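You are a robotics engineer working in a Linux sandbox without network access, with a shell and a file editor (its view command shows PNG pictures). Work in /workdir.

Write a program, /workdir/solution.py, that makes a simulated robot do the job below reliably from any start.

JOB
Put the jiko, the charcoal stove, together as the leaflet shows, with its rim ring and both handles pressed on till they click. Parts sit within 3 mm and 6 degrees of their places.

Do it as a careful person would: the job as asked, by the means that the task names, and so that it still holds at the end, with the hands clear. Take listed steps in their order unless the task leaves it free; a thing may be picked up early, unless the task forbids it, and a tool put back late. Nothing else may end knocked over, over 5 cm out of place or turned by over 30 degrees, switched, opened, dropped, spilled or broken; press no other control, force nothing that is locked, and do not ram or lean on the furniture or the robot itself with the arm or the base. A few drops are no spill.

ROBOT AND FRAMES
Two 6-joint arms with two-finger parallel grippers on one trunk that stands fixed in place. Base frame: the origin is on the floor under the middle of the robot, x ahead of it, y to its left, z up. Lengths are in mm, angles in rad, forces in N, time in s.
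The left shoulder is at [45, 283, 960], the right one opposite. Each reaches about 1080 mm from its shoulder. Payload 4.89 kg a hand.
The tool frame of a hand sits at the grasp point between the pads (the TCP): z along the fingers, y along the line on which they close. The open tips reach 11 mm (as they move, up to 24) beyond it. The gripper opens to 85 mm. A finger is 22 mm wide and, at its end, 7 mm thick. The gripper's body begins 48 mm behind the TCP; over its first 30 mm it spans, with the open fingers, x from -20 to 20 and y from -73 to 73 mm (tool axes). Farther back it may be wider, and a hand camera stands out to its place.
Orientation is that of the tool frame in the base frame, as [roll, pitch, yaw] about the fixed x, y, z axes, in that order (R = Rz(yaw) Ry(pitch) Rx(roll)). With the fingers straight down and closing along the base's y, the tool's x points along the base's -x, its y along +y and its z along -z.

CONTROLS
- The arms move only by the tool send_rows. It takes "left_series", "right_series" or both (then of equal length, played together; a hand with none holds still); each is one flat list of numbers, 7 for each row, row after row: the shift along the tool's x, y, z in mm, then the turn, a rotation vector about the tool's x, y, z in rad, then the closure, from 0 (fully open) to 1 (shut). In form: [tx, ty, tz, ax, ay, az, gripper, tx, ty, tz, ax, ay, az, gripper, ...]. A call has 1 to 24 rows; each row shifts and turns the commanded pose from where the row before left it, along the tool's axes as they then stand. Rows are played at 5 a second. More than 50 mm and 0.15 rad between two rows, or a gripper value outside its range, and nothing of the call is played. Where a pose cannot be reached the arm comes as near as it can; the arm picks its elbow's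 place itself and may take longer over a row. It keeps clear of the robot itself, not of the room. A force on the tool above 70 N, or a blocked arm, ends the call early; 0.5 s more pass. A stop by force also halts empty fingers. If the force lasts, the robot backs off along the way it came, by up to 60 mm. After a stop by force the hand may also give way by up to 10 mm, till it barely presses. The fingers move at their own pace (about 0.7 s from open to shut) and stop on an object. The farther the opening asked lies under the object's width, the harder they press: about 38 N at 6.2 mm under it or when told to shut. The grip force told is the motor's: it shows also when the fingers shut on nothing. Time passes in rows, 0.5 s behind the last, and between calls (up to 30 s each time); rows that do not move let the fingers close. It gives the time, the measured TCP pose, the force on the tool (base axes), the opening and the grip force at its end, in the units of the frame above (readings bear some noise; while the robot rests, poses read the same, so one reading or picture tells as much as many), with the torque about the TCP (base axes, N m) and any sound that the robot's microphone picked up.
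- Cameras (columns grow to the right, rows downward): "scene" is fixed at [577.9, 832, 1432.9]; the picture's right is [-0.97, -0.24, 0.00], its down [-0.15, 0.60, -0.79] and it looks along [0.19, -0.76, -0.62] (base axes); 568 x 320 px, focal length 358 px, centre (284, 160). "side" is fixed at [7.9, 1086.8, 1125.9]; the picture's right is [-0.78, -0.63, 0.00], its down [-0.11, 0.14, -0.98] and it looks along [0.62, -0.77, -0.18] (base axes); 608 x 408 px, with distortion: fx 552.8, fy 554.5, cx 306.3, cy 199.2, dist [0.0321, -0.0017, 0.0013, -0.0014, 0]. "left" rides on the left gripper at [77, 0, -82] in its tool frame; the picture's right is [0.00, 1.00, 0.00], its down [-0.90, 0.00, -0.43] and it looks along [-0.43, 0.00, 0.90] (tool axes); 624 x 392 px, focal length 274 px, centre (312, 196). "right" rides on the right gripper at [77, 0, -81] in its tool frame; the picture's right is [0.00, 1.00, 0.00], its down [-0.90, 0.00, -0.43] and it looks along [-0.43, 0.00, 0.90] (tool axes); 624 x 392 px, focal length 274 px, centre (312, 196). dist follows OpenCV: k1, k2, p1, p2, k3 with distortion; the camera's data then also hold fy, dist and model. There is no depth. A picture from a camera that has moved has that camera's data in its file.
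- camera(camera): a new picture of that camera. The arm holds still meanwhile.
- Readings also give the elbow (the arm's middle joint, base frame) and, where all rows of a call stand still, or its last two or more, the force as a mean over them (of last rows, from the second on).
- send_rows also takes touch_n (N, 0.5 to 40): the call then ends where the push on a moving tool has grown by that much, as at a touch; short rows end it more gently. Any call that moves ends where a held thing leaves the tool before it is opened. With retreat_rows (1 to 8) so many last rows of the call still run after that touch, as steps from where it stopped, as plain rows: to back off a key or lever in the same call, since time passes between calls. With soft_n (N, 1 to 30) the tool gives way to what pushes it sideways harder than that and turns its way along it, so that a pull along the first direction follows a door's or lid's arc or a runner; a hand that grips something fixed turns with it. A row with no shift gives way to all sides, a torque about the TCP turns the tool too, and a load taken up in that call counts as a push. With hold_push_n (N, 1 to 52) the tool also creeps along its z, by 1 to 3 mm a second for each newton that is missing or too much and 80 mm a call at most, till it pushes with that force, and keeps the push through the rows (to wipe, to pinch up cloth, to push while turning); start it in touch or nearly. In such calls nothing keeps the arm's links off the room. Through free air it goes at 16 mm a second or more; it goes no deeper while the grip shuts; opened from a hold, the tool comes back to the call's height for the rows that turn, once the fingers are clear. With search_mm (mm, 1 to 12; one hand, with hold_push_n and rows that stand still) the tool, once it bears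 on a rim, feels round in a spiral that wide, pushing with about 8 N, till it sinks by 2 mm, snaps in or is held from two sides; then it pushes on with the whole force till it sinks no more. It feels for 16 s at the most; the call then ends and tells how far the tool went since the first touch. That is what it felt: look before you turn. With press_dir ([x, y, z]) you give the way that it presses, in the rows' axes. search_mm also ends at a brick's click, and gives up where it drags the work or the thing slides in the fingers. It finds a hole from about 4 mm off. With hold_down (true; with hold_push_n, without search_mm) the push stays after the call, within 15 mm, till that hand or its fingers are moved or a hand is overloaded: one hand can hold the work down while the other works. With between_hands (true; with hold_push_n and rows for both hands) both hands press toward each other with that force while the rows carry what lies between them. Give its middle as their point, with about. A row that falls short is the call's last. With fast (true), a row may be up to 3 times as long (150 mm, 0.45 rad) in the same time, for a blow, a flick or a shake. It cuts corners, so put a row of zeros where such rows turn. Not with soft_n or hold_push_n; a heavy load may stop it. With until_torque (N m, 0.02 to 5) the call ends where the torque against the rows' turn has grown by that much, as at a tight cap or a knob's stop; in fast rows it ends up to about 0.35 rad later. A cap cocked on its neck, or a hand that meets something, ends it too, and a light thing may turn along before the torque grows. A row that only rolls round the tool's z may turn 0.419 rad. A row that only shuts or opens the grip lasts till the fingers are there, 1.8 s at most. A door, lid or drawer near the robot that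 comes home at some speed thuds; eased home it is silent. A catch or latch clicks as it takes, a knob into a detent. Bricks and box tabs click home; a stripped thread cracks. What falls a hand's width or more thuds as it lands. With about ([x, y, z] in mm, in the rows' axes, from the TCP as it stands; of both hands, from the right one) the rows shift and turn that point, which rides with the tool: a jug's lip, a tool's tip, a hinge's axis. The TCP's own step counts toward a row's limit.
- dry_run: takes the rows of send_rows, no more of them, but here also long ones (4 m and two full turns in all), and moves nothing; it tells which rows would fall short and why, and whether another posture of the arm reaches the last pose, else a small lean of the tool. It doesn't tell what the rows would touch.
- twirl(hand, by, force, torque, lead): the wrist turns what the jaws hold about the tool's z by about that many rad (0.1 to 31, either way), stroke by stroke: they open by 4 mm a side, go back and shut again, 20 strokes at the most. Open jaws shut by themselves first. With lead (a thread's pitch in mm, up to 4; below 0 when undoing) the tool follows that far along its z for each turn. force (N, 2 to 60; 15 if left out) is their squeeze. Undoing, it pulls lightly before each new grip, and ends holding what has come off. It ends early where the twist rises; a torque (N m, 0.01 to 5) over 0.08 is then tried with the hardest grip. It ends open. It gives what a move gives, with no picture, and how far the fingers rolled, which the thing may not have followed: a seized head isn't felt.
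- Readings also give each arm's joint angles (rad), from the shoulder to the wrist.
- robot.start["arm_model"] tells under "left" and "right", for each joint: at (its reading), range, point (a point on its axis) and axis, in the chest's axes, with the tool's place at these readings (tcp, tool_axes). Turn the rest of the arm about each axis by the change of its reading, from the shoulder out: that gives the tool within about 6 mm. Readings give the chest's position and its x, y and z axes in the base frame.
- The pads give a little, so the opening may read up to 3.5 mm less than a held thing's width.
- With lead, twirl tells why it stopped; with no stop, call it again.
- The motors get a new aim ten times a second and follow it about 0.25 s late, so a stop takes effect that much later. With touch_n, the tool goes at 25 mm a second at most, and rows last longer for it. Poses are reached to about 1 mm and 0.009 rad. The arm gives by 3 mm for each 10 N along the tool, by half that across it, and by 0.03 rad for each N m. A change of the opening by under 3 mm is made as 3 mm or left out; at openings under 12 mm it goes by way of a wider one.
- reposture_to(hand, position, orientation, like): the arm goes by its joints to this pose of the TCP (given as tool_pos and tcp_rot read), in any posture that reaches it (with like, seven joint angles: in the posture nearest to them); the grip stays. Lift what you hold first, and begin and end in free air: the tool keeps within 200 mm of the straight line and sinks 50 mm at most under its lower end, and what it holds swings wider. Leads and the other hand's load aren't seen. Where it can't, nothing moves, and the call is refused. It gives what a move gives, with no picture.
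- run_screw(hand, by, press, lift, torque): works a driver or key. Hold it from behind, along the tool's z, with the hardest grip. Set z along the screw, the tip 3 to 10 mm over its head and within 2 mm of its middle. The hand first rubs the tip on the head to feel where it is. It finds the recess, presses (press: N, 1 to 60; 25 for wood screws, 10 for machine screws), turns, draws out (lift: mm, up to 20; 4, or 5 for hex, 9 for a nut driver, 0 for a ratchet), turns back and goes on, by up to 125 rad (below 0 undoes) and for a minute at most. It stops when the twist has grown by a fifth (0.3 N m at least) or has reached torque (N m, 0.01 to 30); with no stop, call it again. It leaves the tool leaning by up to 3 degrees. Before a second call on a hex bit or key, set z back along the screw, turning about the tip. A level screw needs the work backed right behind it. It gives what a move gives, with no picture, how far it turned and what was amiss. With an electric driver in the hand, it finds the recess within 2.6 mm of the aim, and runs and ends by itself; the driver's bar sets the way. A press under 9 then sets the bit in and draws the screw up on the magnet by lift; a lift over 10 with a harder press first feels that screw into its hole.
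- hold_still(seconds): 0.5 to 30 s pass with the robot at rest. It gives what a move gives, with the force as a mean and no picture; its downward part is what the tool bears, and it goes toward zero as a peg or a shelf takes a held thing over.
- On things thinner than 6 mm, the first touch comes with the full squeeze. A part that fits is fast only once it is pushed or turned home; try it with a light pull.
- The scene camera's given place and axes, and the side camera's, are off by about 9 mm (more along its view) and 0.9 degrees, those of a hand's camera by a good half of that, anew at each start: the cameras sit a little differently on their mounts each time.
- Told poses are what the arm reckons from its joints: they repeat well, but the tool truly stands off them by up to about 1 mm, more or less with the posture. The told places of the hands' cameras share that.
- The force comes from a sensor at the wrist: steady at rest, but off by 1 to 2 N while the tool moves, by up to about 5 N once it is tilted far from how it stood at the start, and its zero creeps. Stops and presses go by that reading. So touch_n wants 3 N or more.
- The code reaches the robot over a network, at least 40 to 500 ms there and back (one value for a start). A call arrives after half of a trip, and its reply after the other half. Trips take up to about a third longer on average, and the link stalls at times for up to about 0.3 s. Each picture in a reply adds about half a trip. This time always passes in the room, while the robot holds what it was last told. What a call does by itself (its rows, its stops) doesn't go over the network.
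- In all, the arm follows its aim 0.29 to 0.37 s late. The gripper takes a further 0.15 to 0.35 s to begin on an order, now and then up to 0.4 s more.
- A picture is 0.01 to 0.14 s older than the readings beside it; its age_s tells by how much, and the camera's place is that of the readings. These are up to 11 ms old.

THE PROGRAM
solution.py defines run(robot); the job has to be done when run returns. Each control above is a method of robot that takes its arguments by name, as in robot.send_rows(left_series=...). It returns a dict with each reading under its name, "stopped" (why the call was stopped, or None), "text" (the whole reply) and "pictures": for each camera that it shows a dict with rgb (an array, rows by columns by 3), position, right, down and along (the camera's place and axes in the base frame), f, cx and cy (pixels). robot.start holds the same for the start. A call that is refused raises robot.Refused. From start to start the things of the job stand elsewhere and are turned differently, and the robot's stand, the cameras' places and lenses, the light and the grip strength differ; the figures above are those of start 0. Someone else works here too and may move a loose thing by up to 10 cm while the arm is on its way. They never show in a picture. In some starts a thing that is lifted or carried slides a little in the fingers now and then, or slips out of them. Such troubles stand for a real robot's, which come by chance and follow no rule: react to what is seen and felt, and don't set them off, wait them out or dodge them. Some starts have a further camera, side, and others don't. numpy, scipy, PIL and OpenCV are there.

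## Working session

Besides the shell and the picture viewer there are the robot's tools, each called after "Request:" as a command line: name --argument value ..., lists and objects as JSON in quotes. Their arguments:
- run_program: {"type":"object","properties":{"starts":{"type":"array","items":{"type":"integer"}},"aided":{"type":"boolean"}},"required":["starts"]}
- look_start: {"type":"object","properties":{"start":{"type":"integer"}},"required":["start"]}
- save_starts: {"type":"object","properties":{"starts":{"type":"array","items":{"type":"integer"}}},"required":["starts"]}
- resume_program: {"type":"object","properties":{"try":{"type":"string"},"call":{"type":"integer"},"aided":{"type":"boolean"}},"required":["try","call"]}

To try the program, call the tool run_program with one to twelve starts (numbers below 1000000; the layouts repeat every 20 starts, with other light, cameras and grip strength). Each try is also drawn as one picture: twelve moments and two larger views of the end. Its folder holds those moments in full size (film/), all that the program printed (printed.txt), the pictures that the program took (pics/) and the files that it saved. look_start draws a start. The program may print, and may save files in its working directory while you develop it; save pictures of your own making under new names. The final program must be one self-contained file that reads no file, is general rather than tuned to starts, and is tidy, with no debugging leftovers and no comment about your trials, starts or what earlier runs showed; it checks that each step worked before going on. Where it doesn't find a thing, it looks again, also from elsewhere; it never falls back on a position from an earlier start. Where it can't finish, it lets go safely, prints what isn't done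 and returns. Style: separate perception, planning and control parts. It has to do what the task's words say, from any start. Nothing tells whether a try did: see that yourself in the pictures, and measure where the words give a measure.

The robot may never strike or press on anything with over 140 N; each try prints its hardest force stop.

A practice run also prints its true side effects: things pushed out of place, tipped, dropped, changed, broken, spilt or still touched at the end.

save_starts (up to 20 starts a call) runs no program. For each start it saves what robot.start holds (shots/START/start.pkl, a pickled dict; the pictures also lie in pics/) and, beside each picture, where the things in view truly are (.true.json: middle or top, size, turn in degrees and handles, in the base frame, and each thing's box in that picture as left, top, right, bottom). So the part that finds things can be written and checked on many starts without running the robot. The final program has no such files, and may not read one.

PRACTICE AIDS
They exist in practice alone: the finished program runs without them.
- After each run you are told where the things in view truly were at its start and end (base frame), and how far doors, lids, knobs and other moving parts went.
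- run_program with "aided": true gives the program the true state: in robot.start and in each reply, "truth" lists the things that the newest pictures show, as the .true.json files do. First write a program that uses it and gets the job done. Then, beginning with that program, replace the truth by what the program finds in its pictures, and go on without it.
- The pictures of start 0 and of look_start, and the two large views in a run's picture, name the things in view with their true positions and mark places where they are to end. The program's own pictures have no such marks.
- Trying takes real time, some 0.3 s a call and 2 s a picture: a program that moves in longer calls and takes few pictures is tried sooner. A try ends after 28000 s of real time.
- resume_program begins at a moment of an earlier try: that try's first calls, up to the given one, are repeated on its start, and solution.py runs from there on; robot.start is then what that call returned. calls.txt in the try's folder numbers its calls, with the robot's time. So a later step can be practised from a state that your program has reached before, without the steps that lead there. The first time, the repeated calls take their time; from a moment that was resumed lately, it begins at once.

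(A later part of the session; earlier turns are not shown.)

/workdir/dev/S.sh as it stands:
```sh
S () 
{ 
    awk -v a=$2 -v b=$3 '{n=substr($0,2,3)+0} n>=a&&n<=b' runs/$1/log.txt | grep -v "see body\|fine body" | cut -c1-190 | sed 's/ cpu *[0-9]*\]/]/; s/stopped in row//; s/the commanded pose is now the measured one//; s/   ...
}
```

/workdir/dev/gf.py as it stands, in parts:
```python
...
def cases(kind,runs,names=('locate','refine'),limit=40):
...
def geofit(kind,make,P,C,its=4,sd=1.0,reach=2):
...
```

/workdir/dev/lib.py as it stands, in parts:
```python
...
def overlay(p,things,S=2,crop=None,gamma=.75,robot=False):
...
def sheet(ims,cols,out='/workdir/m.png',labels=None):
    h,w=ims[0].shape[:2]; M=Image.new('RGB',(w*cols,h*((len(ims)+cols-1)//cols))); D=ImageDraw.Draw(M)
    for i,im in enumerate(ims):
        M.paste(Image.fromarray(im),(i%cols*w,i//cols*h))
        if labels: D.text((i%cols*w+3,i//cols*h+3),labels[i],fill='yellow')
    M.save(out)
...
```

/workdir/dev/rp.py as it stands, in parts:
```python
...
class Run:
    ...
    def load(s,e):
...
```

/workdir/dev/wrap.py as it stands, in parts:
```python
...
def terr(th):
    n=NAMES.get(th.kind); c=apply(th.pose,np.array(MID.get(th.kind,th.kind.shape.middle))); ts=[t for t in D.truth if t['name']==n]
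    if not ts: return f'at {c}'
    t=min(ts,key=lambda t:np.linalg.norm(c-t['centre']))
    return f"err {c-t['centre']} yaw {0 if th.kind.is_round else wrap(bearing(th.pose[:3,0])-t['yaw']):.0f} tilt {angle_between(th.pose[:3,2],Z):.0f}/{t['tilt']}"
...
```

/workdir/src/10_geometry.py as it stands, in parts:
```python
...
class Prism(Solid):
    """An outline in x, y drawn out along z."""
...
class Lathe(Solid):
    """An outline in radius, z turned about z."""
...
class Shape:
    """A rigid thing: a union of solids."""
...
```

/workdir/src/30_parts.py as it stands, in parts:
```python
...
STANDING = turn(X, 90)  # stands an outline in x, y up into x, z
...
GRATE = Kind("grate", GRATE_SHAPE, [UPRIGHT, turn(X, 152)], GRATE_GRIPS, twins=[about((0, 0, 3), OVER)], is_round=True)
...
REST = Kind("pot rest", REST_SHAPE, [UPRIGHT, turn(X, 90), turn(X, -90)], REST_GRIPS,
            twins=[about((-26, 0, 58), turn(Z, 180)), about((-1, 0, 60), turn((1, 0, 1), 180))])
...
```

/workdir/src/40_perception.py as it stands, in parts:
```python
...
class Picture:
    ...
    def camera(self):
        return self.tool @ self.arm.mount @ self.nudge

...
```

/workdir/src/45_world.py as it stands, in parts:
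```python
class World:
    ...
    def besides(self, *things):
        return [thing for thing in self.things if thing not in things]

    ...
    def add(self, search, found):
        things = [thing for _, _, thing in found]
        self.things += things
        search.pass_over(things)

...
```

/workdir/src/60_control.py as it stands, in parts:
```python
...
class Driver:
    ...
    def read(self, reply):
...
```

```bash
cd /workdir && for r in 204 200 208 213; do awk '/======== clay liner/,/======== rim ring/' runs/015_start$r/log.txt | grep "fine\|aimed\|let_go\|TOUCH\|insert\|=====" | cut -c1-170 | sed 's/ cpu *[0-9]*\]/]/; s/stopped in row//; s/  */ /g' | awk '/insert/{p=1} /=====/{p=0} p' | tail -n 30 | cut -c1-140; echo; done 2>&1 | head -90
```

```text
[116 239s] insert l [827.1 76.9 871.7] lean 17 slack 0.56
[124 257s] fine clay liner moved 1.4mm 0.3d err [0.7 0.1 2. ] yaw 0 tilt 1/1 
[124 257s] fine body moved 0.8mm 0.0d err [0.7 0.4 1.6] yaw -0 tilt 0/0 
[132 267s] fine clay liner moved 0.6mm 0.1d err [-0.1 0.4 1.7] yaw 0 tilt 0/0 
[132 267s] fine body moved 1.0mm 0.0d err [0.8 0.7 1.6] yaw -0 tilt 0/0 
[135 271s] aimed [827.6 80.1 914. ] remaining 43.5
[136 275s] 15 (left hand): TOUCH | heard None l [827.7 80.4 885.6] F[-1.5 0.5 -4. ] w15.5
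[136 275s] let_go l [827.7 80.4 885.6] F[-1.5 0.5 -4. ] w15.5 remaining 15.1
[141 282s] fine clay liner moved 0.9mm 0.0d err [-0.3 0.5 1.9] yaw 0 tilt 0/0 SEAT 0.7mm 0.1d
[141 282s] fine body moved 0.4mm 0.0d err [0.2 0.7 1.6] yaw -0 tilt 0/0 
[155 308s] insert l [799. 2. 848.4] lean 0 slack 0.42
[159 317s] fine grate moved 0.9mm 0.2d err [0.4 0.3 2.2] yaw 0 tilt 0/0 
[159 317s] fine body moved 1.1mm 0.0d err [0.6 0.7 1.6] yaw -0 tilt 0/0 
[166 327s] fine grate moved 1.3mm 0.9d err [-1.8 0. 0.8] yaw 0 tilt 1/0 
[166 327s] fine body moved 1.4mm 0.0d err [0.7 0.7 1.6] yaw -0 tilt 0/0 
[169 331s] aimed [801.5 2.5 876.8] remaining 29.1
[170 334s] 14 (left hand): TOUCH | heard None l [801.7 2.7 848.1] F[-1. 0. -2.4] w15.5
[170 334s] let_go l [801.7 2.7 848.1] F[-1. 0. -2.4] w15.5 remaining 0.4
[175 341s] fine grate moved 1.2mm 1.4d err [-1. 0.4 -0.1] yaw 0 tilt 1/0 SEAT 1.8mm 0.8d
[175 341s] fine body moved 0.9mm 0.0d err [0.5 0.7 1.6] yaw -0 tilt 0/0 

[125 278s] insert r [780.3 1.1 869.5] lean 17 slack 0.85
[130 290s] fine clay liner moved 1.4mm 0.2d err [ 1.3 -0.7 -0.4] yaw 0 tilt 0/0 
[130 290s] fine body moved 0.1mm 0.0d err [ 0.8 -0.5 -0.3] yaw 0 tilt 0/0 
[136 300s] fine clay liner moved 0.7mm 0.2d err [ 0.5 -0.2 -0.3] yaw 0 tilt 0/0 
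[136 300s] fine body moved 0.3mm 0.0d err [ 0.7 -0.4 -0.3] yaw 0 tilt 0/0 
[139 305s] aimed [779.7 1.6 913.3] remaining 44.0
[140 308s] 14 (right hand): TOUCH | heard None r [779.6 2. 883.6] F[-0.4 0.4 -4.3] w16.0
[140 308s] let_go r [779.6 2. 883.6] F[-0.4 0.4 -4.3] w16.0 remaining 14.3
[145 316s] fine clay liner moved 1.5mm 0.1d err [-0.5 1.6 0.2] yaw 0 tilt 0/0 SEAT 1.3mm 0.1d
[145 316s] fine body moved 0.8mm 0.1d err [ 0.2 0.6 -0.3] yaw 0 tilt 0/0 
[160 346s] insert l [851.3 40.8 846.5] lean 0 slack 0.32
[164 356s] fine grate moved 0.7mm 0.2d err [ 0. 0.5 -0.7] yaw 0 tilt 0/0 
[164 356s] fine body moved 0.5mm 0.0d err [ 0.5 0.8 -0.3] yaw 0 tilt 0/0 
[171 366s] fine grate moved 0.9mm 0.8d err [ 0.1 -0.6 -0.5] yaw 0 tilt 2/0 
[171 366s] fine body moved 0.6mm 0.1d err [ 0.3 0.9 -0.3] yaw 0 tilt 0/0 
[175 372s] aimed [851.8 43.3 874.6] remaining 29.1
[176 376s] 14 (left hand): TOUCH | heard None l [852.3 43.1 846.2] F[ 0. -0.2 -1.6] w16.0
[176 376s] let_go l [852.3 43.1 846.2] F[ 0. -0.2 -1.6] w16.0 remaining 0.7
[181 383s] fine grate moved 1.1mm 1.1d err [-0.1 -1.2 -0.6] yaw 0 tilt 2/0 SEAT 0.6mm 2.3d
[181 383s] fine body moved 0.5mm 0.1d err [ 0.4 0.6 -0.3] yaw 0 tilt 0/0 

[122 282s] insert r [774.5 -38.2 871.6] lean 17 slack 0.88
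[127 294s] fine clay liner moved 0.6mm 0.1d err [0.1 0.4 1.6] yaw 0 tilt 0/0 
[127 294s] fine body moved 0.4mm 0.0d err [ 1.4 -0.3 0.9] yaw 0 tilt 0/0 
[134 306s] fine clay liner moved 0.4mm 0.1d err [0. 0.2 1.2] yaw 0 tilt 0/0 
[134 306s] fine body moved 0.3mm 0.0d err [ 1.3 -0.4 0.9] yaw 0 tilt 0/0 
[137 311s] aimed [775.5 -38.7 915.1] remaining 44.3
[138 314s] 15 (right hand): TOUCH | heard None r [775.3 -39.2 885.2] F[ 0.4 0.3 -3.3] w15.5
[138 314s] let_go r [775.3 -39.2 885.2] F[ 0.4 0.3 -3.3] w15.5 remaining 14.4
[143 323s] fine clay liner moved 0.5mm 0.0d err [0.6 0. 1.3] yaw 0 tilt 0/0 SEAT 1.3mm 0.1d
[143 323s] fine body moved 0.1mm 0.0d err [ 1.2 -0.2 0.9] yaw 0 tilt 0/0 
[156 351s] insert r [844.9 -0.3 847. ] lean 11 slack 0.49
[161 366s] fine grate moved 0.3mm 0.1d err [0.7 0.1 1.5] yaw 0 tilt 0/1 
[161 366s] fine body moved 0.5mm 0.1d err [1.1 0. 0.9] yaw 0 tilt 0/0 
[168 381s] fine grate moved 0.6mm 0.7d err [ 2.6 -0.6 0.2] yaw 0 tilt 1/1 
[168 381s] fine body moved 0.2mm 0.1d err [ 1. -0.2 0.9] yaw 0 tilt 0/0 
[172 387s] aimed [843.7 -0.6 875.7] remaining 28.9
[173 391s] 14 (right hand): TOUCH | heard None r [843.5 -0.3 846.9] F[-0.3 -0.3 -1.5] w15.5
[173 391s] let_go r [843.5 -0.3 846.9] F[-0.3 -0.3 -1.5] w15.5 remaining 0.1
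[178 398s] fine grate moved 1.0mm 0.2d err [ 2.8 -1.5 -1.8] yaw 0 tilt 0/0 SEAT 2.5mm 0.1d
[178 398s] fine body moved 0.5mm 0.1d err [ 0.7 -0.7 0.9] yaw -0 tilt 0/0 
[192 429s] fine grate moved 2.4mm 1.8d err [ 0. -0.4 -0.3] yaw 0 tilt 2/0 SEAT 2.3mm 1.7d
[192 429s] fine body moved 0.5mm 0.0d err [1.1 0.2 0.9] yaw 0 tilt 0/0 

[130 276s] insert l [667.1 78.9 872.1] lean 17 slack 0.76
[136 289s] fine clay liner moved 1.3mm 0.3d err [-0.7 0.5 2.7] yaw 0 tilt 1/1 
[136 289s] fine body moved 0.6mm 0.0d err [0.3 0.4 2. ] yaw -0 tilt 0/0 
[144 301s] fine clay liner moved 1.1mm 0.2d err [-0.3 0.2 2.7] yaw 0 tilt 0/0 
[144 301s] fine body moved 0.8mm 0.0d err [0.5 0.6 2. ] yaw -0 tilt 0/0 
[147 305s] aimed [664.8 80.6 914. ] remaining 43.8
[148 309s] 14 (left hand): TOUCH | heard None l [665.5 80.2 885.1] F[ 0.4 -0.7 -4.2] w16.0
[148 309s] let_go l [665.5 80.2 885.1] F[ 0.4 -0.7 -4.2] w16.0 remaining 14.9
[153 316s] fine clay liner moved 1.3mm 0.2d err [-0.4 0.8 2. ] yaw 0 tilt 0/0 SEAT 1.4mm 0.4d
[153 316s] fine body moved 0.6mm 0.1d err [0.1 0.6 2. ] yaw 0 tilt 0/0 
[168 347s] insert l [737.6 44.4 848.4] lean 0 slack 0.87
[172 357s] fine grate moved 0.3mm 0.4d err [0.3 0.6 1.4] yaw 0 tilt 0/0 
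[172 357s] fine body moved 1.0mm 0.0d err [0.9 0.1 2. ] yaw -0 tilt 0/0 
[179 367s] fine grate moved 0.4mm 0.3d err [0.3 0.2 1.4] yaw 0 tilt 1/0 
[179 367s] fine body moved 1.1mm 0.0d err [0.9 0.4 2. ] yaw -0 tilt 0/0 
[183 372s] aimed [738.6 44.3 877.7] remaining 29.3
[184 376s] 14 (left hand): TOUCH | heard None l [738.3 44.8 848.1] F[ 0.3 0.5 -1. ] w15.6
[184 376s] let_go l [738.3 44.8 848.1] F[ 0.3 0.5 -1. ] w15.6 remaining -0.3
[189 383s] fine grate moved 1.5mm 0.3d err [ 2.4 0.8 -0.3] yaw 0 tilt 1/0 SEAT 2.7mm 0.7d
[189 383s] fine body moved 0.8mm 0.0d err [0.8 0.4 2. ] yaw -0 tilt 0/0 
[203 409s] fine grate moved 2.3mm 0.8d err [-0.3 0.6 0.8] yaw 0 tilt 1/0 SEAT 1.5mm 0.9d
[203 409s] fine body moved 0.3mm 0.0d err [0.7 0.8 2. ] yaw -0 tilt 0/0 
```

```bash
cd /workdir && cat > dev/g2.py <<'E'
exec(open('/workdir/dev/gf.py').read())
RUNS=[f'015_start{n}' for n in (200,203,204,205,206,207,208,209,213)]
which=sys.argv[1]
if which=='grate':
    C=[c for c in cases(GRATE,RUNS,limit=60) if c[1].seat is None]
    geofit(GRATE,lambda R,t,r,h:Shape(Lathe([(0,0),(R,0),(R,t),(r,t),(r,h),(0,h)],tint='black')),dict(R=53,t=5.7,r=7.8,h=30),C)
if which=='rest':
    C=cases(REST,RUNS,limit=50)
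    geofit(REST,lambda w,y,H,L,a:Shape(Prism([[(-w,0),(w,0),(w,H),(-L,H),(-L,a),(-w,a)]],-y,y,STANDING,'black')),dict(w=4,y=4,H=65,L=56,a=50.6),C)
E
(python dev/g2.py grate | tail -5) & python dev/g2.py rest | tail -5; wait
```

```text
0 [0.888, 106.645] w=4.0 y=4.0 H=64.7 L=56.0 a=50.4
1 [0.898, 109.043] w=4.0 y=4.0 H=64.5 L=55.9 a=50.2
2 [0.901, 110.217] w=4.0 y=3.9 H=64.4 L=55.9 a=50.0
3 [0.903, 110.989] w=4.0 y=3.9 H=64.4 L=55.9 a=50.0
sd w=0.02 y=0.01 H=0.09 L=0.06 a=0.09
0 [0.893, 181.159] R=53.0 t=5.5 r=7.8 h=29.5
1 [0.898, 186.016] R=53.0 t=5.4 r=7.8 h=29.1
2 [0.897, 189.747] R=53.0 t=5.3 r=7.8 h=28.8
3 [0.898, 192.606] R=53.0 t=5.3 r=7.8 h=28.6
sd R=0.04 t=0.06 r=0.02 h=0.08
```

```bash
cd /workdir && python - <<'E'
import pickle
d=pickle.load(open('runs/015_start200/log.pkl','rb'))
S={}
for p in d['pics']:
    for t in p['truth']: S.setdefault(t['name'],set()).add((tuple(t['size']),t.get('tilt')))
for k,v in S.items(): print(k,sorted(v,key=lambda x:x[1] or 0)[:3])
E
cat > dev/x4.py <<'E'
exec(open('/workdir/dev/rp.py').read())
GRATE.shape=Shape(Lathe([(0,0),(53,0),(53,5.3),(7.8,5.3),(7.8,29),(0,29)],tint='black'))
ims=[];lab=[]
for run,call,name,ks in (('015_start204',159,'refine',(0,1)),('015_start204',166,'refine',(0,1,2)),('015_start208',161,'refine',(1,))):
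    r=Run(run); e=[e for e in r.log if e['call']==call and e['name']==name][-1]; w,a,ps=r.load(e)
    t=a[0][0] if isinstance(a[0],list) else a[0]
    getattr(w,name)(*a); print(terr(t),terr(w.body))
    for k in ks:
        p=ps[k]
        S=int(np.clip(660/(130*p.focal/np.linalg.norm(t.middle-p.camera[:3,3])),2,8))
        ims+=[overlay(p,[],S,(t.middle,(660,560)),.6).copy(),overlay(p,[t,*w.besides(t)],S,(t.middle,(660,560)),.6).copy()]; lab+=[f'{run} {call}','']
sheet(ims,4,labels=lab)
E
python dev/x4.py
```

```text
err [0.3 0.3 2.1] yaw 0 tilt 0/0 err [0.7 0.6 1.6] yaw -0 tilt 0/0
err [-1.7  0.3  0.8] yaw 0 tilt 1/0 err [0.7 0.7 1.6] yaw -0 tilt 0/0
err [0.7 0.2 1.5] yaw 0 tilt 1/1 err [ 1.  -0.   0.9] yaw 0 tilt 0/0Traceback (most recent call last):
  File "<stdin>", line 5, in <module>
KeyError: 'size'
```

View /workdir/m.png

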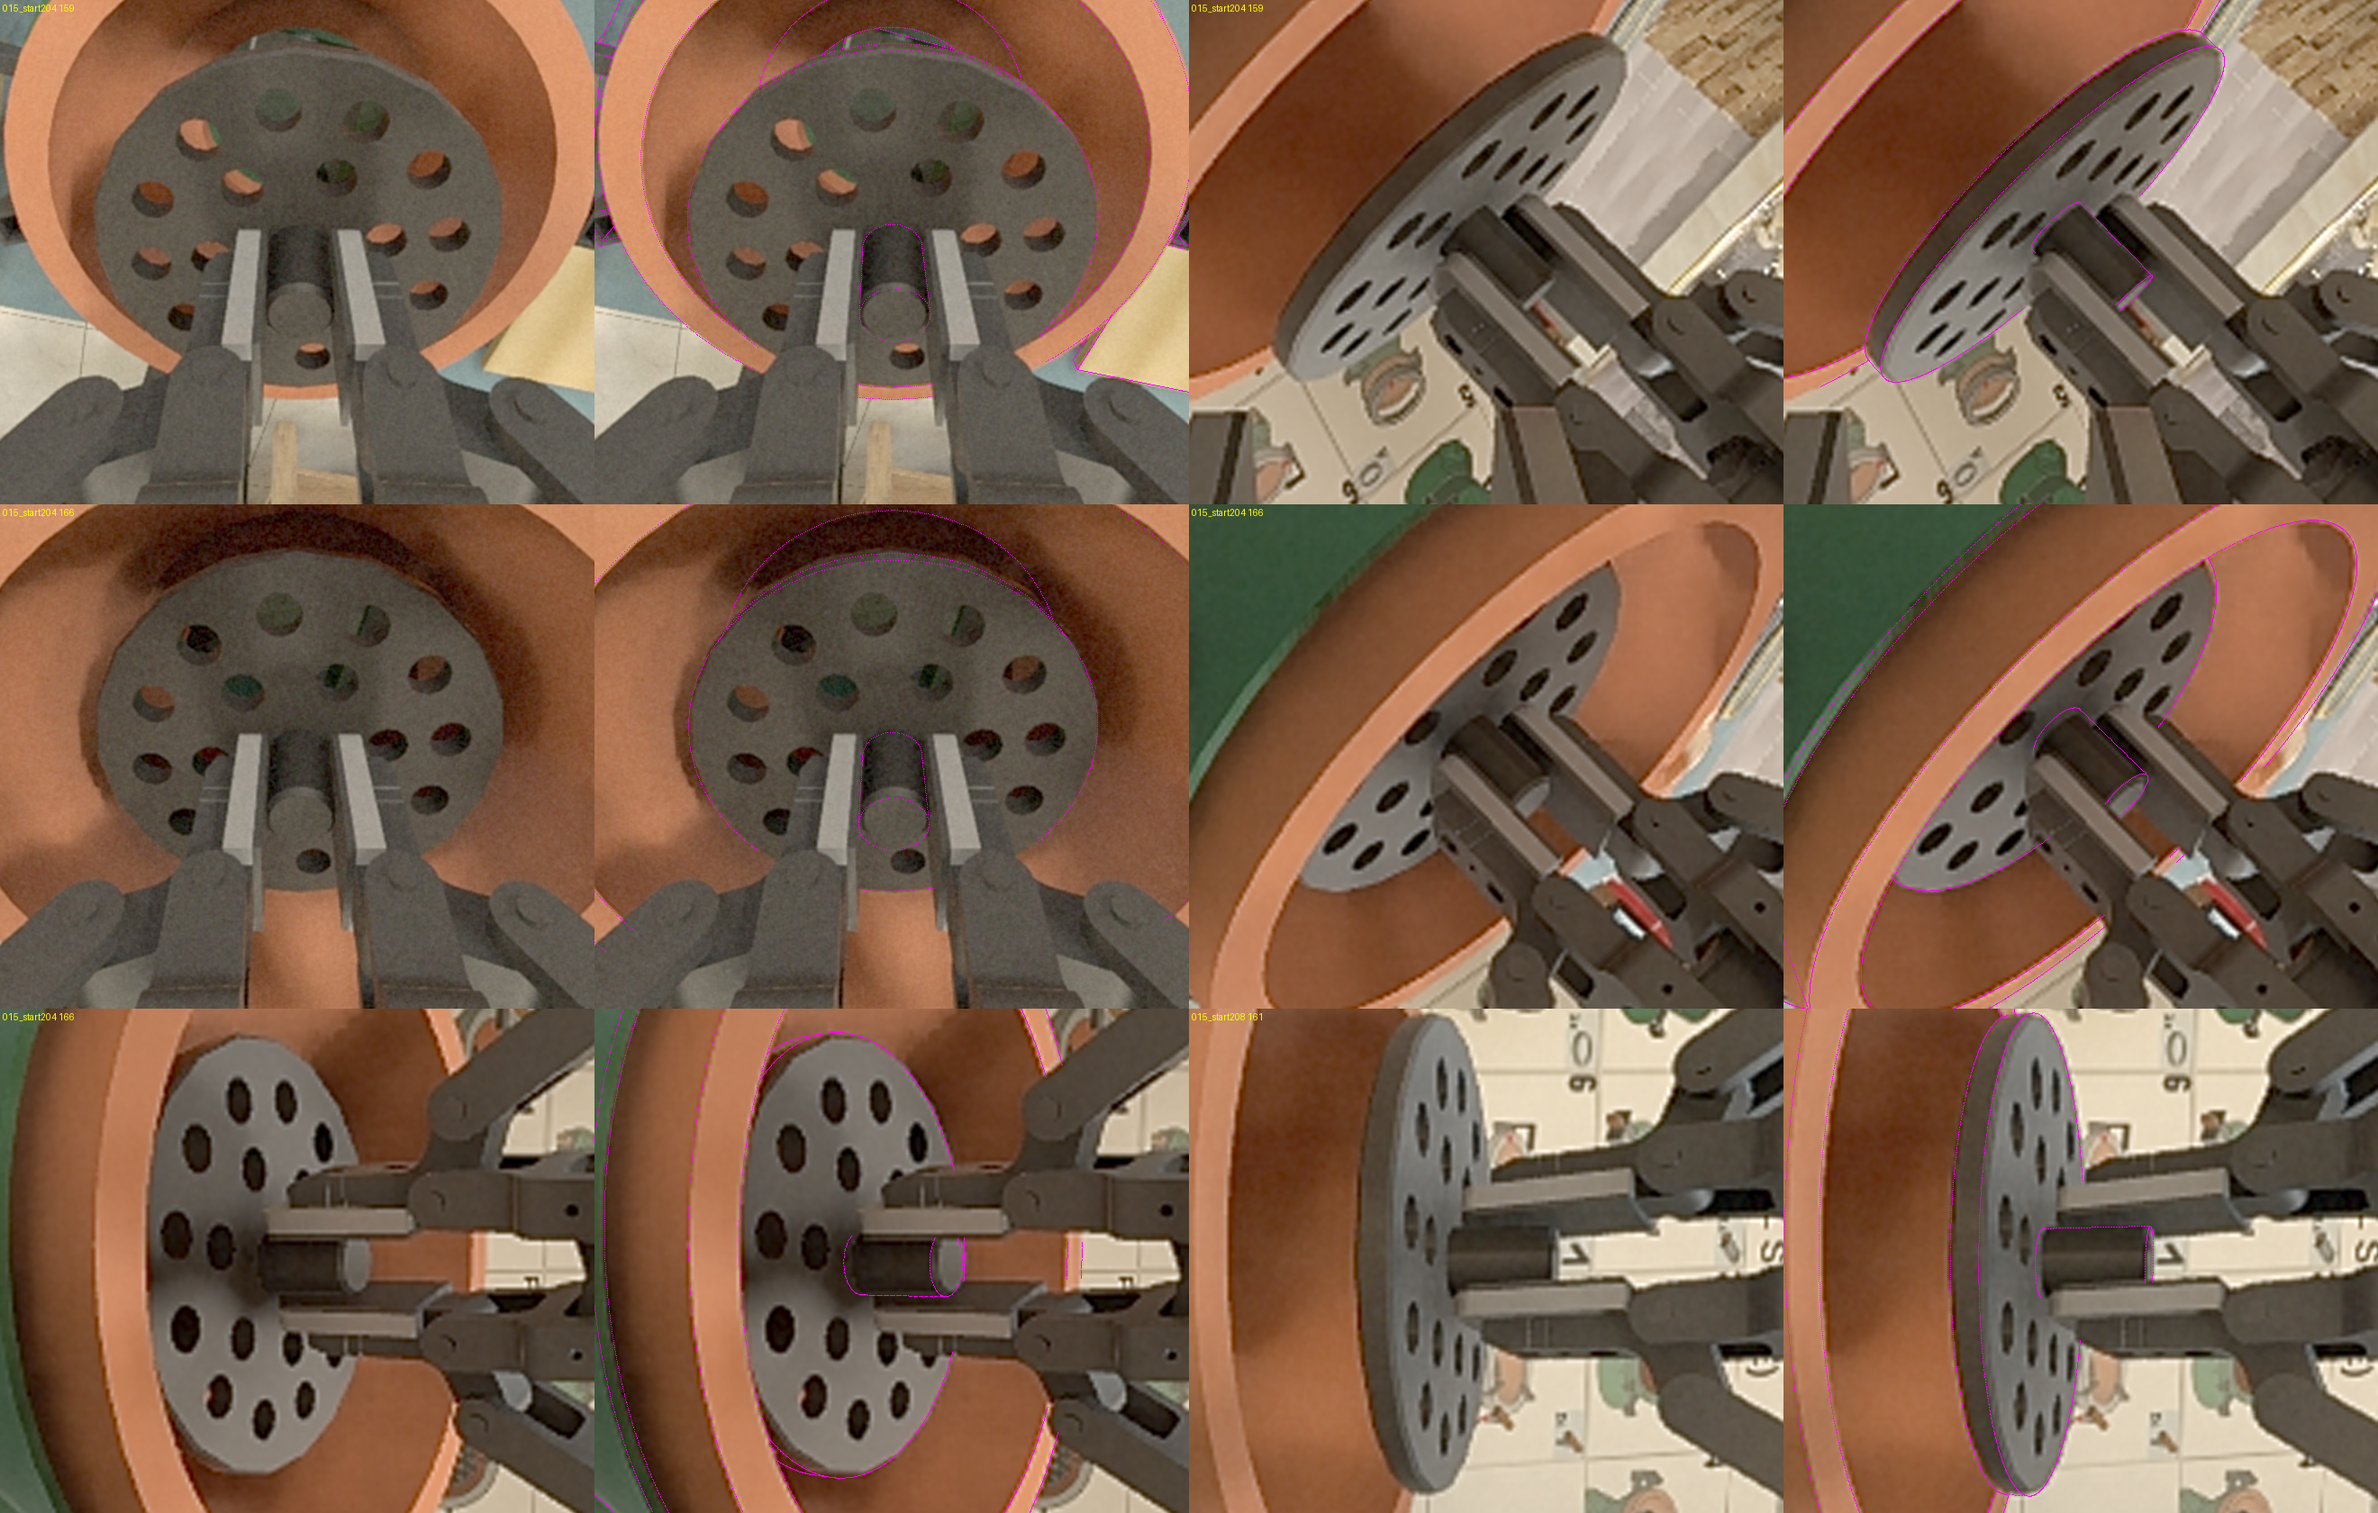

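```bash
cd /workdir && . dev/S.sh; S 015_start207 56 82; echo; S 015_start207 228 262; echo;  S 015_start207 322 425 | cut -c1-150
```

```text
[ 58 117s] widths [14.1] [array([ 0.2, 0.4, -0.1])]
[ 60 119s] see ash pan 31/0.64 14/0.72 moved 0.8mm 0.4d err [-0.8 -3.8 0.9] yaw 0 tilt 6/6
[ 60 119s] insert r [722.7 -96.6 782.9] lean 15 slack 0.90
[ 60 119s] aim 
[ 66 132s] see ash pan 77/0.74 moved 0.7mm 0.6d err [-0.5 -0.7 1.1] yaw -0 tilt 0/1
[ 66 132s] fine ash pan moved 0.9mm 0.4d err [-1. -0.2 1.7] yaw 0 tilt 1/1 
[ 71 142s] see ash pan 139/0.43 -94/0.22 moved 0.0mm 0.0d err [-0.8 -0.4 1.8] yaw 1 tilt 0/0
[ 75 148s] see ash pan 276/0.79 moved 0.8mm 0.4d err [-0.4 0.2 1.3] yaw 0 tilt 0/0
[ 75 148s] SETBACK the ash pan has shifted in the hand
[ 75 148s] recover 
[ 75 148s] fill ======== ash pan 0
[ 75 148s] insert r [722.2 -96.2 783.1] lean 15 slack 0.90
[ 75 148s] aim 
[ 81 161s] see ash pan 69/0.68 67/0.72 moved 1.0mm 0.9d err [-1.4 -0.7 1.3] yaw 1 tilt 0/1
[ 81 161s] fine ash pan moved 0.5mm 0.1d err [-1.4 -0.8 0.9] yaw 0 tilt 1/1 

[233 457s] widths [8.0] [array([ 0.2, 0.6, -0.7])]
[235 460s] see pot rest 27/0.90 moved 0.9mm 0.4d err [ 0.3 -1.2 0.2] yaw -0 tilt 4/4
[235 460s] hand_over 
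[235 460s] set_down 
[237 464s] 8 (left hand): TOUCH | heard None l [746.9 95.7 820. ] F[1. 1.4 3. ] w8.0
[237 464s] let_go l [746.9 95.7 820. ] F[1. 1.4 3. ] w8.0
[240 471s] SETBACK the pot rest can't be seated as it is held
[240 471s] recover 
[240 471s] fill ======== pot rest 4
[244 480s] see pot rest 118/0.89 moved 0.8mm 2.1d err [ 0.8 -0.6 -0.3] yaw -0 tilt 4/3
[244 480s] close_in pot rest w8 pt[-7. 0. 59.] l [716. 182.3 819.5] lean 48 slack 0.32
[246 485s] see pot rest 40/0.92 moved 3.0mm 1.9d err [ 1.1 -3.5 -0.8] yaw -0 tilt 4/3
[246 485s] fine pot rest moved 1.7mm 0.7d err [ 2.4 -1.3 -0.6] yaw -0 tilt 4/3 
[251 493s] 7 (left hand): TOUCH | heard None l [717.3 182.1 819.5] F[2.3 0.4 2.6] w24.0
[252 495s] widths [8.0] [array([-0.1, -1.1, -0.9])]
[254 498s] see pot rest 24/0.92 moved 0.9mm 0.7d err [-0. -1.7 -0.4] yaw 0 tilt 4/4
[254 498s] hand_over 
[254 498s] set_down 
[256 501s] 5 (left hand): TOUCH | heard None l [746.5 183.2 830.7] F[1.1 1. 0.6] w8.0
[256 501s] let_go l [746.5 183.2 830.7] F[1.1 1. 0.6] w8.0
[259 508s] SETBACK the pot rest can't be seated as it is held
[259 508s] recover 
[259 508s] fill ======== pot rest 4

[324 634s] see pot rest 162/0.93 moved 0.9mm 0.2d err [ 0.5 -0.8 0.3] yaw 1 tilt 0/0
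[324 634s] fine pot rest moved 1.2mm 0.3d err [-0. 0.3 0.5] yaw 1 tilt 0/0 
[327 638s] aimed [794.8 -2.5 925.1] remaining 23.9
[328 641s] let_go l [795.1 -1.8 901.9] F[0.8 0.6 3.4] w8.0 remaining 0.7
[331 648s] check 
[333 648s] see pot rest 69/0.80 moved 1.2mm 0.5d err [-0.1 -0.5 -1.7] yaw 1 tilt 0/0
[333 648s] fine pot rest moved 1.9mm 0.5d err [ 0.4 0.4 -3.4] yaw 1 tilt 1/0 SEAT 2.9mm 1.0d
[333 648s] find_body 
[346 676s] see pot rest 70/0.80 moved 2.7mm 0.8d err [ 0.5 -0.8 -6.1] yaw 0 tilt 0/0
[346 676s] fine pot rest moved 1.2mm 1.2d err [ 0.2 -1.7 -5.4] yaw -0 tilt 1/0 SEAT 4.9mm 1.3d
[346 676s] SETBACK the pot rest is not in its place
[346 676s] recover 
[346 676s] fill ======== pot rest 5
[350 684s] see pot rest 55/0.74 moved 1.5mm 1.7d err [ 0.8 -0.4 -6. ] yaw 1 tilt 1/0
[350 684s] close_in pot rest w8 pt[-1. 0. 56.] r [796.5 -3.1 894.2] lean 1 slack 0.48
[356 699s] see pot rest 30/0.71 22/0.82 moved 2.1mm 4.8d err [-0.7 0.4 -4.8] yaw 0 tilt 5/0
[356 699s] fine pot rest moved 1.4mm 1.7d err [-0.2 -1.1 -5.4] yaw 0 tilt 1/0 
[359 706s] widths [8.0] [array([ 0.2, 0.7, -0.9])]
[361 709s] see pot rest 25/0.81 moved 2.0mm 1.2d err [ 0.9 -1.1 -2.7] yaw 0 tilt 1/1
[361 709s] insert r [796.4 -4.2 897.9] lean 1 slack 0.46
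[361 709s] aim 
[365 716s] see pot rest 50/0.78 moved 1.6mm 2.2d err [ 1.6 -0.8 -1.3] yaw 1 tilt 2/1
[365 716s] fine pot rest moved 1.1mm 1.5d err [ 1.7 -1.2 -0.2] yaw 1 tilt 1/1 
[374 732s] see pot rest 77/0.83 moved 0.9mm 1.7d err [ 1. -1.7 -0.3] yaw -0 tilt 2/2
[374 732s] fine pot rest moved 0.8mm 0.1d err [ 1.1 -2. 0.5] yaw -0 tilt 2/2 
[378 739s] aimed [797.5 -1.1 919.7] remaining 24.9
[379 741s] 6 (right hand): TOUCH | heard None r [797.1 -1.3 913. ] F[-0.2 0.1 -0.3] w8.0
[379 741s] push 8.0 remaining 18.2
[380 760s] pushed: remaining -0.1 [795.4 -1.7 894.7] [-2.9 6. 9.8]
[383 763s] let_go r [795.4 -1.5 894.7] F[-2.4 1.6 9.1] w8.0 remaining -0.1
[386 771s] check 
[388 771s] see pot rest 76/0.80 moved 0.3mm 1.1d err [ 1.3 -1. -0.7] yaw -0 tilt 1/2
[388 771s] fine pot rest moved 1.5mm 0.6d err [ 0. -0.4 -0.6] yaw -0 tilt 2/2 SEAT 0.9mm 1.6d
[388 771s] fill ======== pot rest 6
[393 782s] see pot rest -82/0.09 26/0.67 moved 105.3mm 127.5d err [-106. -23.3 16.1] yaw -80 tilt 99/43
[397 792s] see pot rest -92/0.02 36/0.74 moved 126.2mm 93.7d err [ 9.7 26.1 6. ] yaw 28 tilt 33/43
[401 799s] see pot rest -72/0.13 11/0.56 moved 31.2mm 128.1d err [ 4.8 37. 34.8] yaw 1 tilt 131/43
[407 812s] found pot rest 82/0.76 err [-0.1 0.1 -0.7] yaw 1 tilt 43/43
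[407 812s] SETBACK the pot rest was not where it was last seen
[407 812s] recover 
[407 812s] fill ======== pot rest 6
[411 820s] see pot rest 164/0.94 moved 0.4mm 0.5d err [-0.1 0.3 -1. ] yaw 0 tilt 43/43
[411 820s] close_in pot rest w8 pt[-1. 0. 56.] r [751.3 200.8 805.1] lean 17 slack 0.32
[413 826s] see pot rest 43/0.95 moved 1.0mm 1.7d err [ 0.7 0.5 -1.5] yaw 1 tilt 45/43
[413 826s] fine pot rest moved 2.1mm 0.6d err [ 1.4 0.7 -2.3] yaw -0 tilt 43/43 
[419 836s] widths [8.0] [array([0. , 0.2, 0.2])]
[421 839s] see pot rest 24/0.86 moved 1.4mm 0.6d err [ 1.3 0.6 -1.1] yaw 1 tilt 44/43
[421 839s] insert r [ 787. -203.4 890.3] lean 61 slack 0.20
[421 839s] aim 
[425 848s] see pot rest 61/0.92 moved 0.6mm 0.8d err [ 0.8 -0.4 0.4] yaw 0 tilt 1/1
[425 848s] fine pot rest moved 1.4mm 0.9d err [ 0.2 -1.7 0.3] yaw -1 tilt 1/1 
```

```bash
cd /workdir && . dev/S.sh; S 015_start208 58 90; echo; S 015_start208 288 312; echo; S 015_start209 172 202; echo; grep -n "snap\|push" runs/015_start213/log.txt | cut -c1-200
```

```text
[ 59 131s] fill ======== ash pan 0
[ 63 140s] see ash pan 287/0.61 286/0.61 moved 5.2mm 178.5d err [-0.9 -1.4 -4.2] yaw -180 tilt 179/0
[ 63 140s] close_in ash pan w52 pt[ 0. 90. 14.] r [ 904.3 -447.5 782.8] lean 1 slack 0.60
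[ 67 153s] see ash pan 187/0.56 166/0.70 moved 1.6mm 1.1d err [-2.1 -0.4 -4.1] yaw -180 tilt 179/0
[ 67 153s] fine ash pan moved 1.8mm 0.8d err [-2.3 -0.2 -4.2] yaw -180 tilt 179/0 
[ 71 160s] 6 (right hand): TOUCH | heard None r [ 903.7 -446.4 796.9] F[ 0.2 -0.2 0.6] w67.2
[ 72 164s] SETBACK a finger met something on its way to the ash pan
[ 72 164s] recover 
[ 72 164s] fill ======== ash pan 0
[ 76 172s] see ash pan 266/0.84 moved 6.0mm 179.6d err [-0.8 -1.4 1.6] yaw 0 tilt 1/0
[ 76 172s] close_in ash pan w14 pt[ 0. -18. 19.] r [ 792.8 -433.8 784.8] lean 16 slack 0.87
[ 79 180s] see ash pan 118/0.95 moved 0.6mm 0.5d err [-0.9 -0.8 1.4] yaw 0 tilt 1/0
[ 79 180s] fine ash pan moved 0.8mm 0.3d err [-1.1 -0.6 1.4] yaw 0 tilt 1/0 
[ 82 187s] widths [14.0] [array([0.2, 0.2, 0.4])]
[ 84 190s] see ash pan 44/0.80 moved 0.3mm 0.4d err [-1.5 -0.2 1. ] yaw -0 tilt 1/0
[ 84 190s] insert r [720.8 -1.5 783. ] lean 15 slack 0.78
[ 84 190s] aim 
[ 88 200s] see ash pan 127/0.77 moved 0.7mm 0.2d err [-2. -0.8 1.2] yaw -0 tilt 0/1
[ 88 200s] fine ash pan moved 0.3mm 0.2d err [-1.9 -0.6 1. ] yaw -0 tilt 0/1 

[288 641s] see pot rest 128/0.93 moved 1.0mm 2.6d err [ 1.9 -0.3 0.1] yaw 0 tilt 4/3
[288 641s] close_in pot rest w8 pt[-1. 0. 56.] l [710.6 260.5 820.1] lean 4 slack 0.82
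[290 645s] see pot rest 46/0.92 moved 0.6mm 2.0d err [ 1.4 -0.5 0.4] yaw -0 tilt 4/3
[290 645s] fine pot rest moved 0.6mm 1.6d err [ 1.4 -0.1 -0.2] yaw -0 tilt 4/3 
[296 657s] widths [8.0] [array([-0.2, 0.7, -0.7])]
[298 660s] see pot rest 19/0.70 20/0.74 moved 12.1mm 13.7d err [-1.9 12.4 -1. ] yaw 1 tilt 11/3
[298 660s] insert l [791.5 93.1 907.6] lean 14 slack 0.41
[298 660s] aim 
[303 672s] see pot rest -17/0.43 96/0.92 moved 12.7mm 13.6d err [ 0.5 -0.4 1.1] yaw -0 tilt 14/13
[303 672s] fine pot rest moved 0.7mm 0.1d err [ 0.1 -0.7 0.6] yaw -0 tilt 13/13 
[303 672s] SETBACK the pot rest has shifted
[303 672s] recover 
[303 672s] fill ======== pot rest 5
[303 672s] insert l [793.2 92.6 899.4] lean 0 slack 0.71
[303 672s] aim 
[307 677s] see pot rest 100/0.94 moved 0.5mm 0.4d err [ 0.7 -0.3 0.4] yaw 0 tilt 1/0
[307 677s] fine pot rest moved 0.6mm 0.1d err [ 0.4 -0.1 0.9] yaw 0 tilt 1/0 

[173 372s] see grate 138/0.97 moved 2.5mm 0.1d err [ 0.6 0.5 -2. ] yaw 0 tilt 0/0
[173 372s] fine grate moved 2.3mm 0.9d err [ 0.7 -0.1 0.2] yaw 0 tilt 1/0 SEAT 0.8mm 0.9d
[173 372s] fill ======== rim ring 3
[177 380s] see rim ring 372/0.87 moved 0.7mm 0.4d err [-0.5 0.1 1.6] yaw 0 tilt 0/0
[177 380s] close_in rim ring w24 pt[42.8 74. 24. ] l [900. 462.4 792.9] lean 0 slack 0.61
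[180 387s] see rim ring 263/0.92 moved 0.2mm 2.4d err [-0.4 0.2 1.7] yaw 0 tilt 0/0
[180 387s] fine rim ring moved 0.2mm 3.8d err [-0.4 0.3 1.7] yaw 0 tilt 0/0 
[185 395s] 7 (left hand): TOUCH | heard None l [896.1 466.5 798.2] F[-0.2 -0.2 -0.6] w40.3
[186 399s] SETBACK a finger met something on its way to the rim ring
[186 399s] recover 
[186 399s] fill ======== rim ring 3
[190 405s] see rim ring -271/0.06 302/0.93 moved 69.0mm 32.5d err [-0.4 -0.1 1.6] yaw 0 tilt 0/0
[194 412s] see rim ring 359/0.91 moved 0.3mm 0.8d err [-0.8 -0.1 1.5] yaw 0 tilt 0/0
[194 412s] close_in rim ring w24 pt[85.5 0. 24. ] l [854.5 459.7 793. ] lean 0 slack 0.84
[196 420s] see rim ring 288/0.92 moved 0.7mm 0.6d err [-0.1 -0.4 1.5] yaw 0 tilt 0/0
[196 420s] fine rim ring moved 0.8mm 1.6d err [-0. -0.4 1.5] yaw 0 tilt 0/0 
[200 428s] widths [23.6] [array([-0. , 0.5, -0.6])]
[202 431s] see rim ring 132/0.87 moved 0.9mm 0.4d err [-0.1 -0.1 1.6] yaw 0 tilt 1/0
[202 431s] insert l [866. 141.6 893.5] lean 0 slack 0.44
[202 431s] aim 

49:[ 90   184s cpu  24]   push 8.0 remaining 133.6
50:[ 91   197s cpu  24]     pushed: remaining 52.9 [559.3  44.1 782.5] [-0.9 -0.7 -1.1]
53:[ 93   202s cpu  24]   push 4.0 remaining 0.8
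54:[ 94   203s cpu  24]     pushed: remaining 0.6 [611.7  44.5 783. ] [-5.  -1.5  0.4]
152:[251   503s cpu  45]        None | heard snap l [686.5 113.6 902.5] F[-2.3  1.9 12.9] w0.0 r [791.  -22.4 903. ] F[-2.4 -0.3 10.4] w0.0
178:[288   572s cpu  48]   push 8.0 remaining 17.0
180:[289   575s cpu  48]     pushed: remaining -0.1 [846.7  44.2 900.2] [ 0.4 -0.6  2.3]
257:[398   783s cpu  59]        None | heard snap r [738.7 -84.5 880.9] F[-4.5 -0.7 17.9] w19.6
284:[435   853s cpu  63]   push 8.0 remaining 20.2
285:[436   872s cpu  63]     pushed: remaining -0.4 [733.4 177.7 877.9] [ -4.1 -19.6   8. ]
287:[441   878s cpu  63]        None | heard snap r [733.7 179.2 876.1] F[ -1.1 -19.7  24.2] w19.6
```

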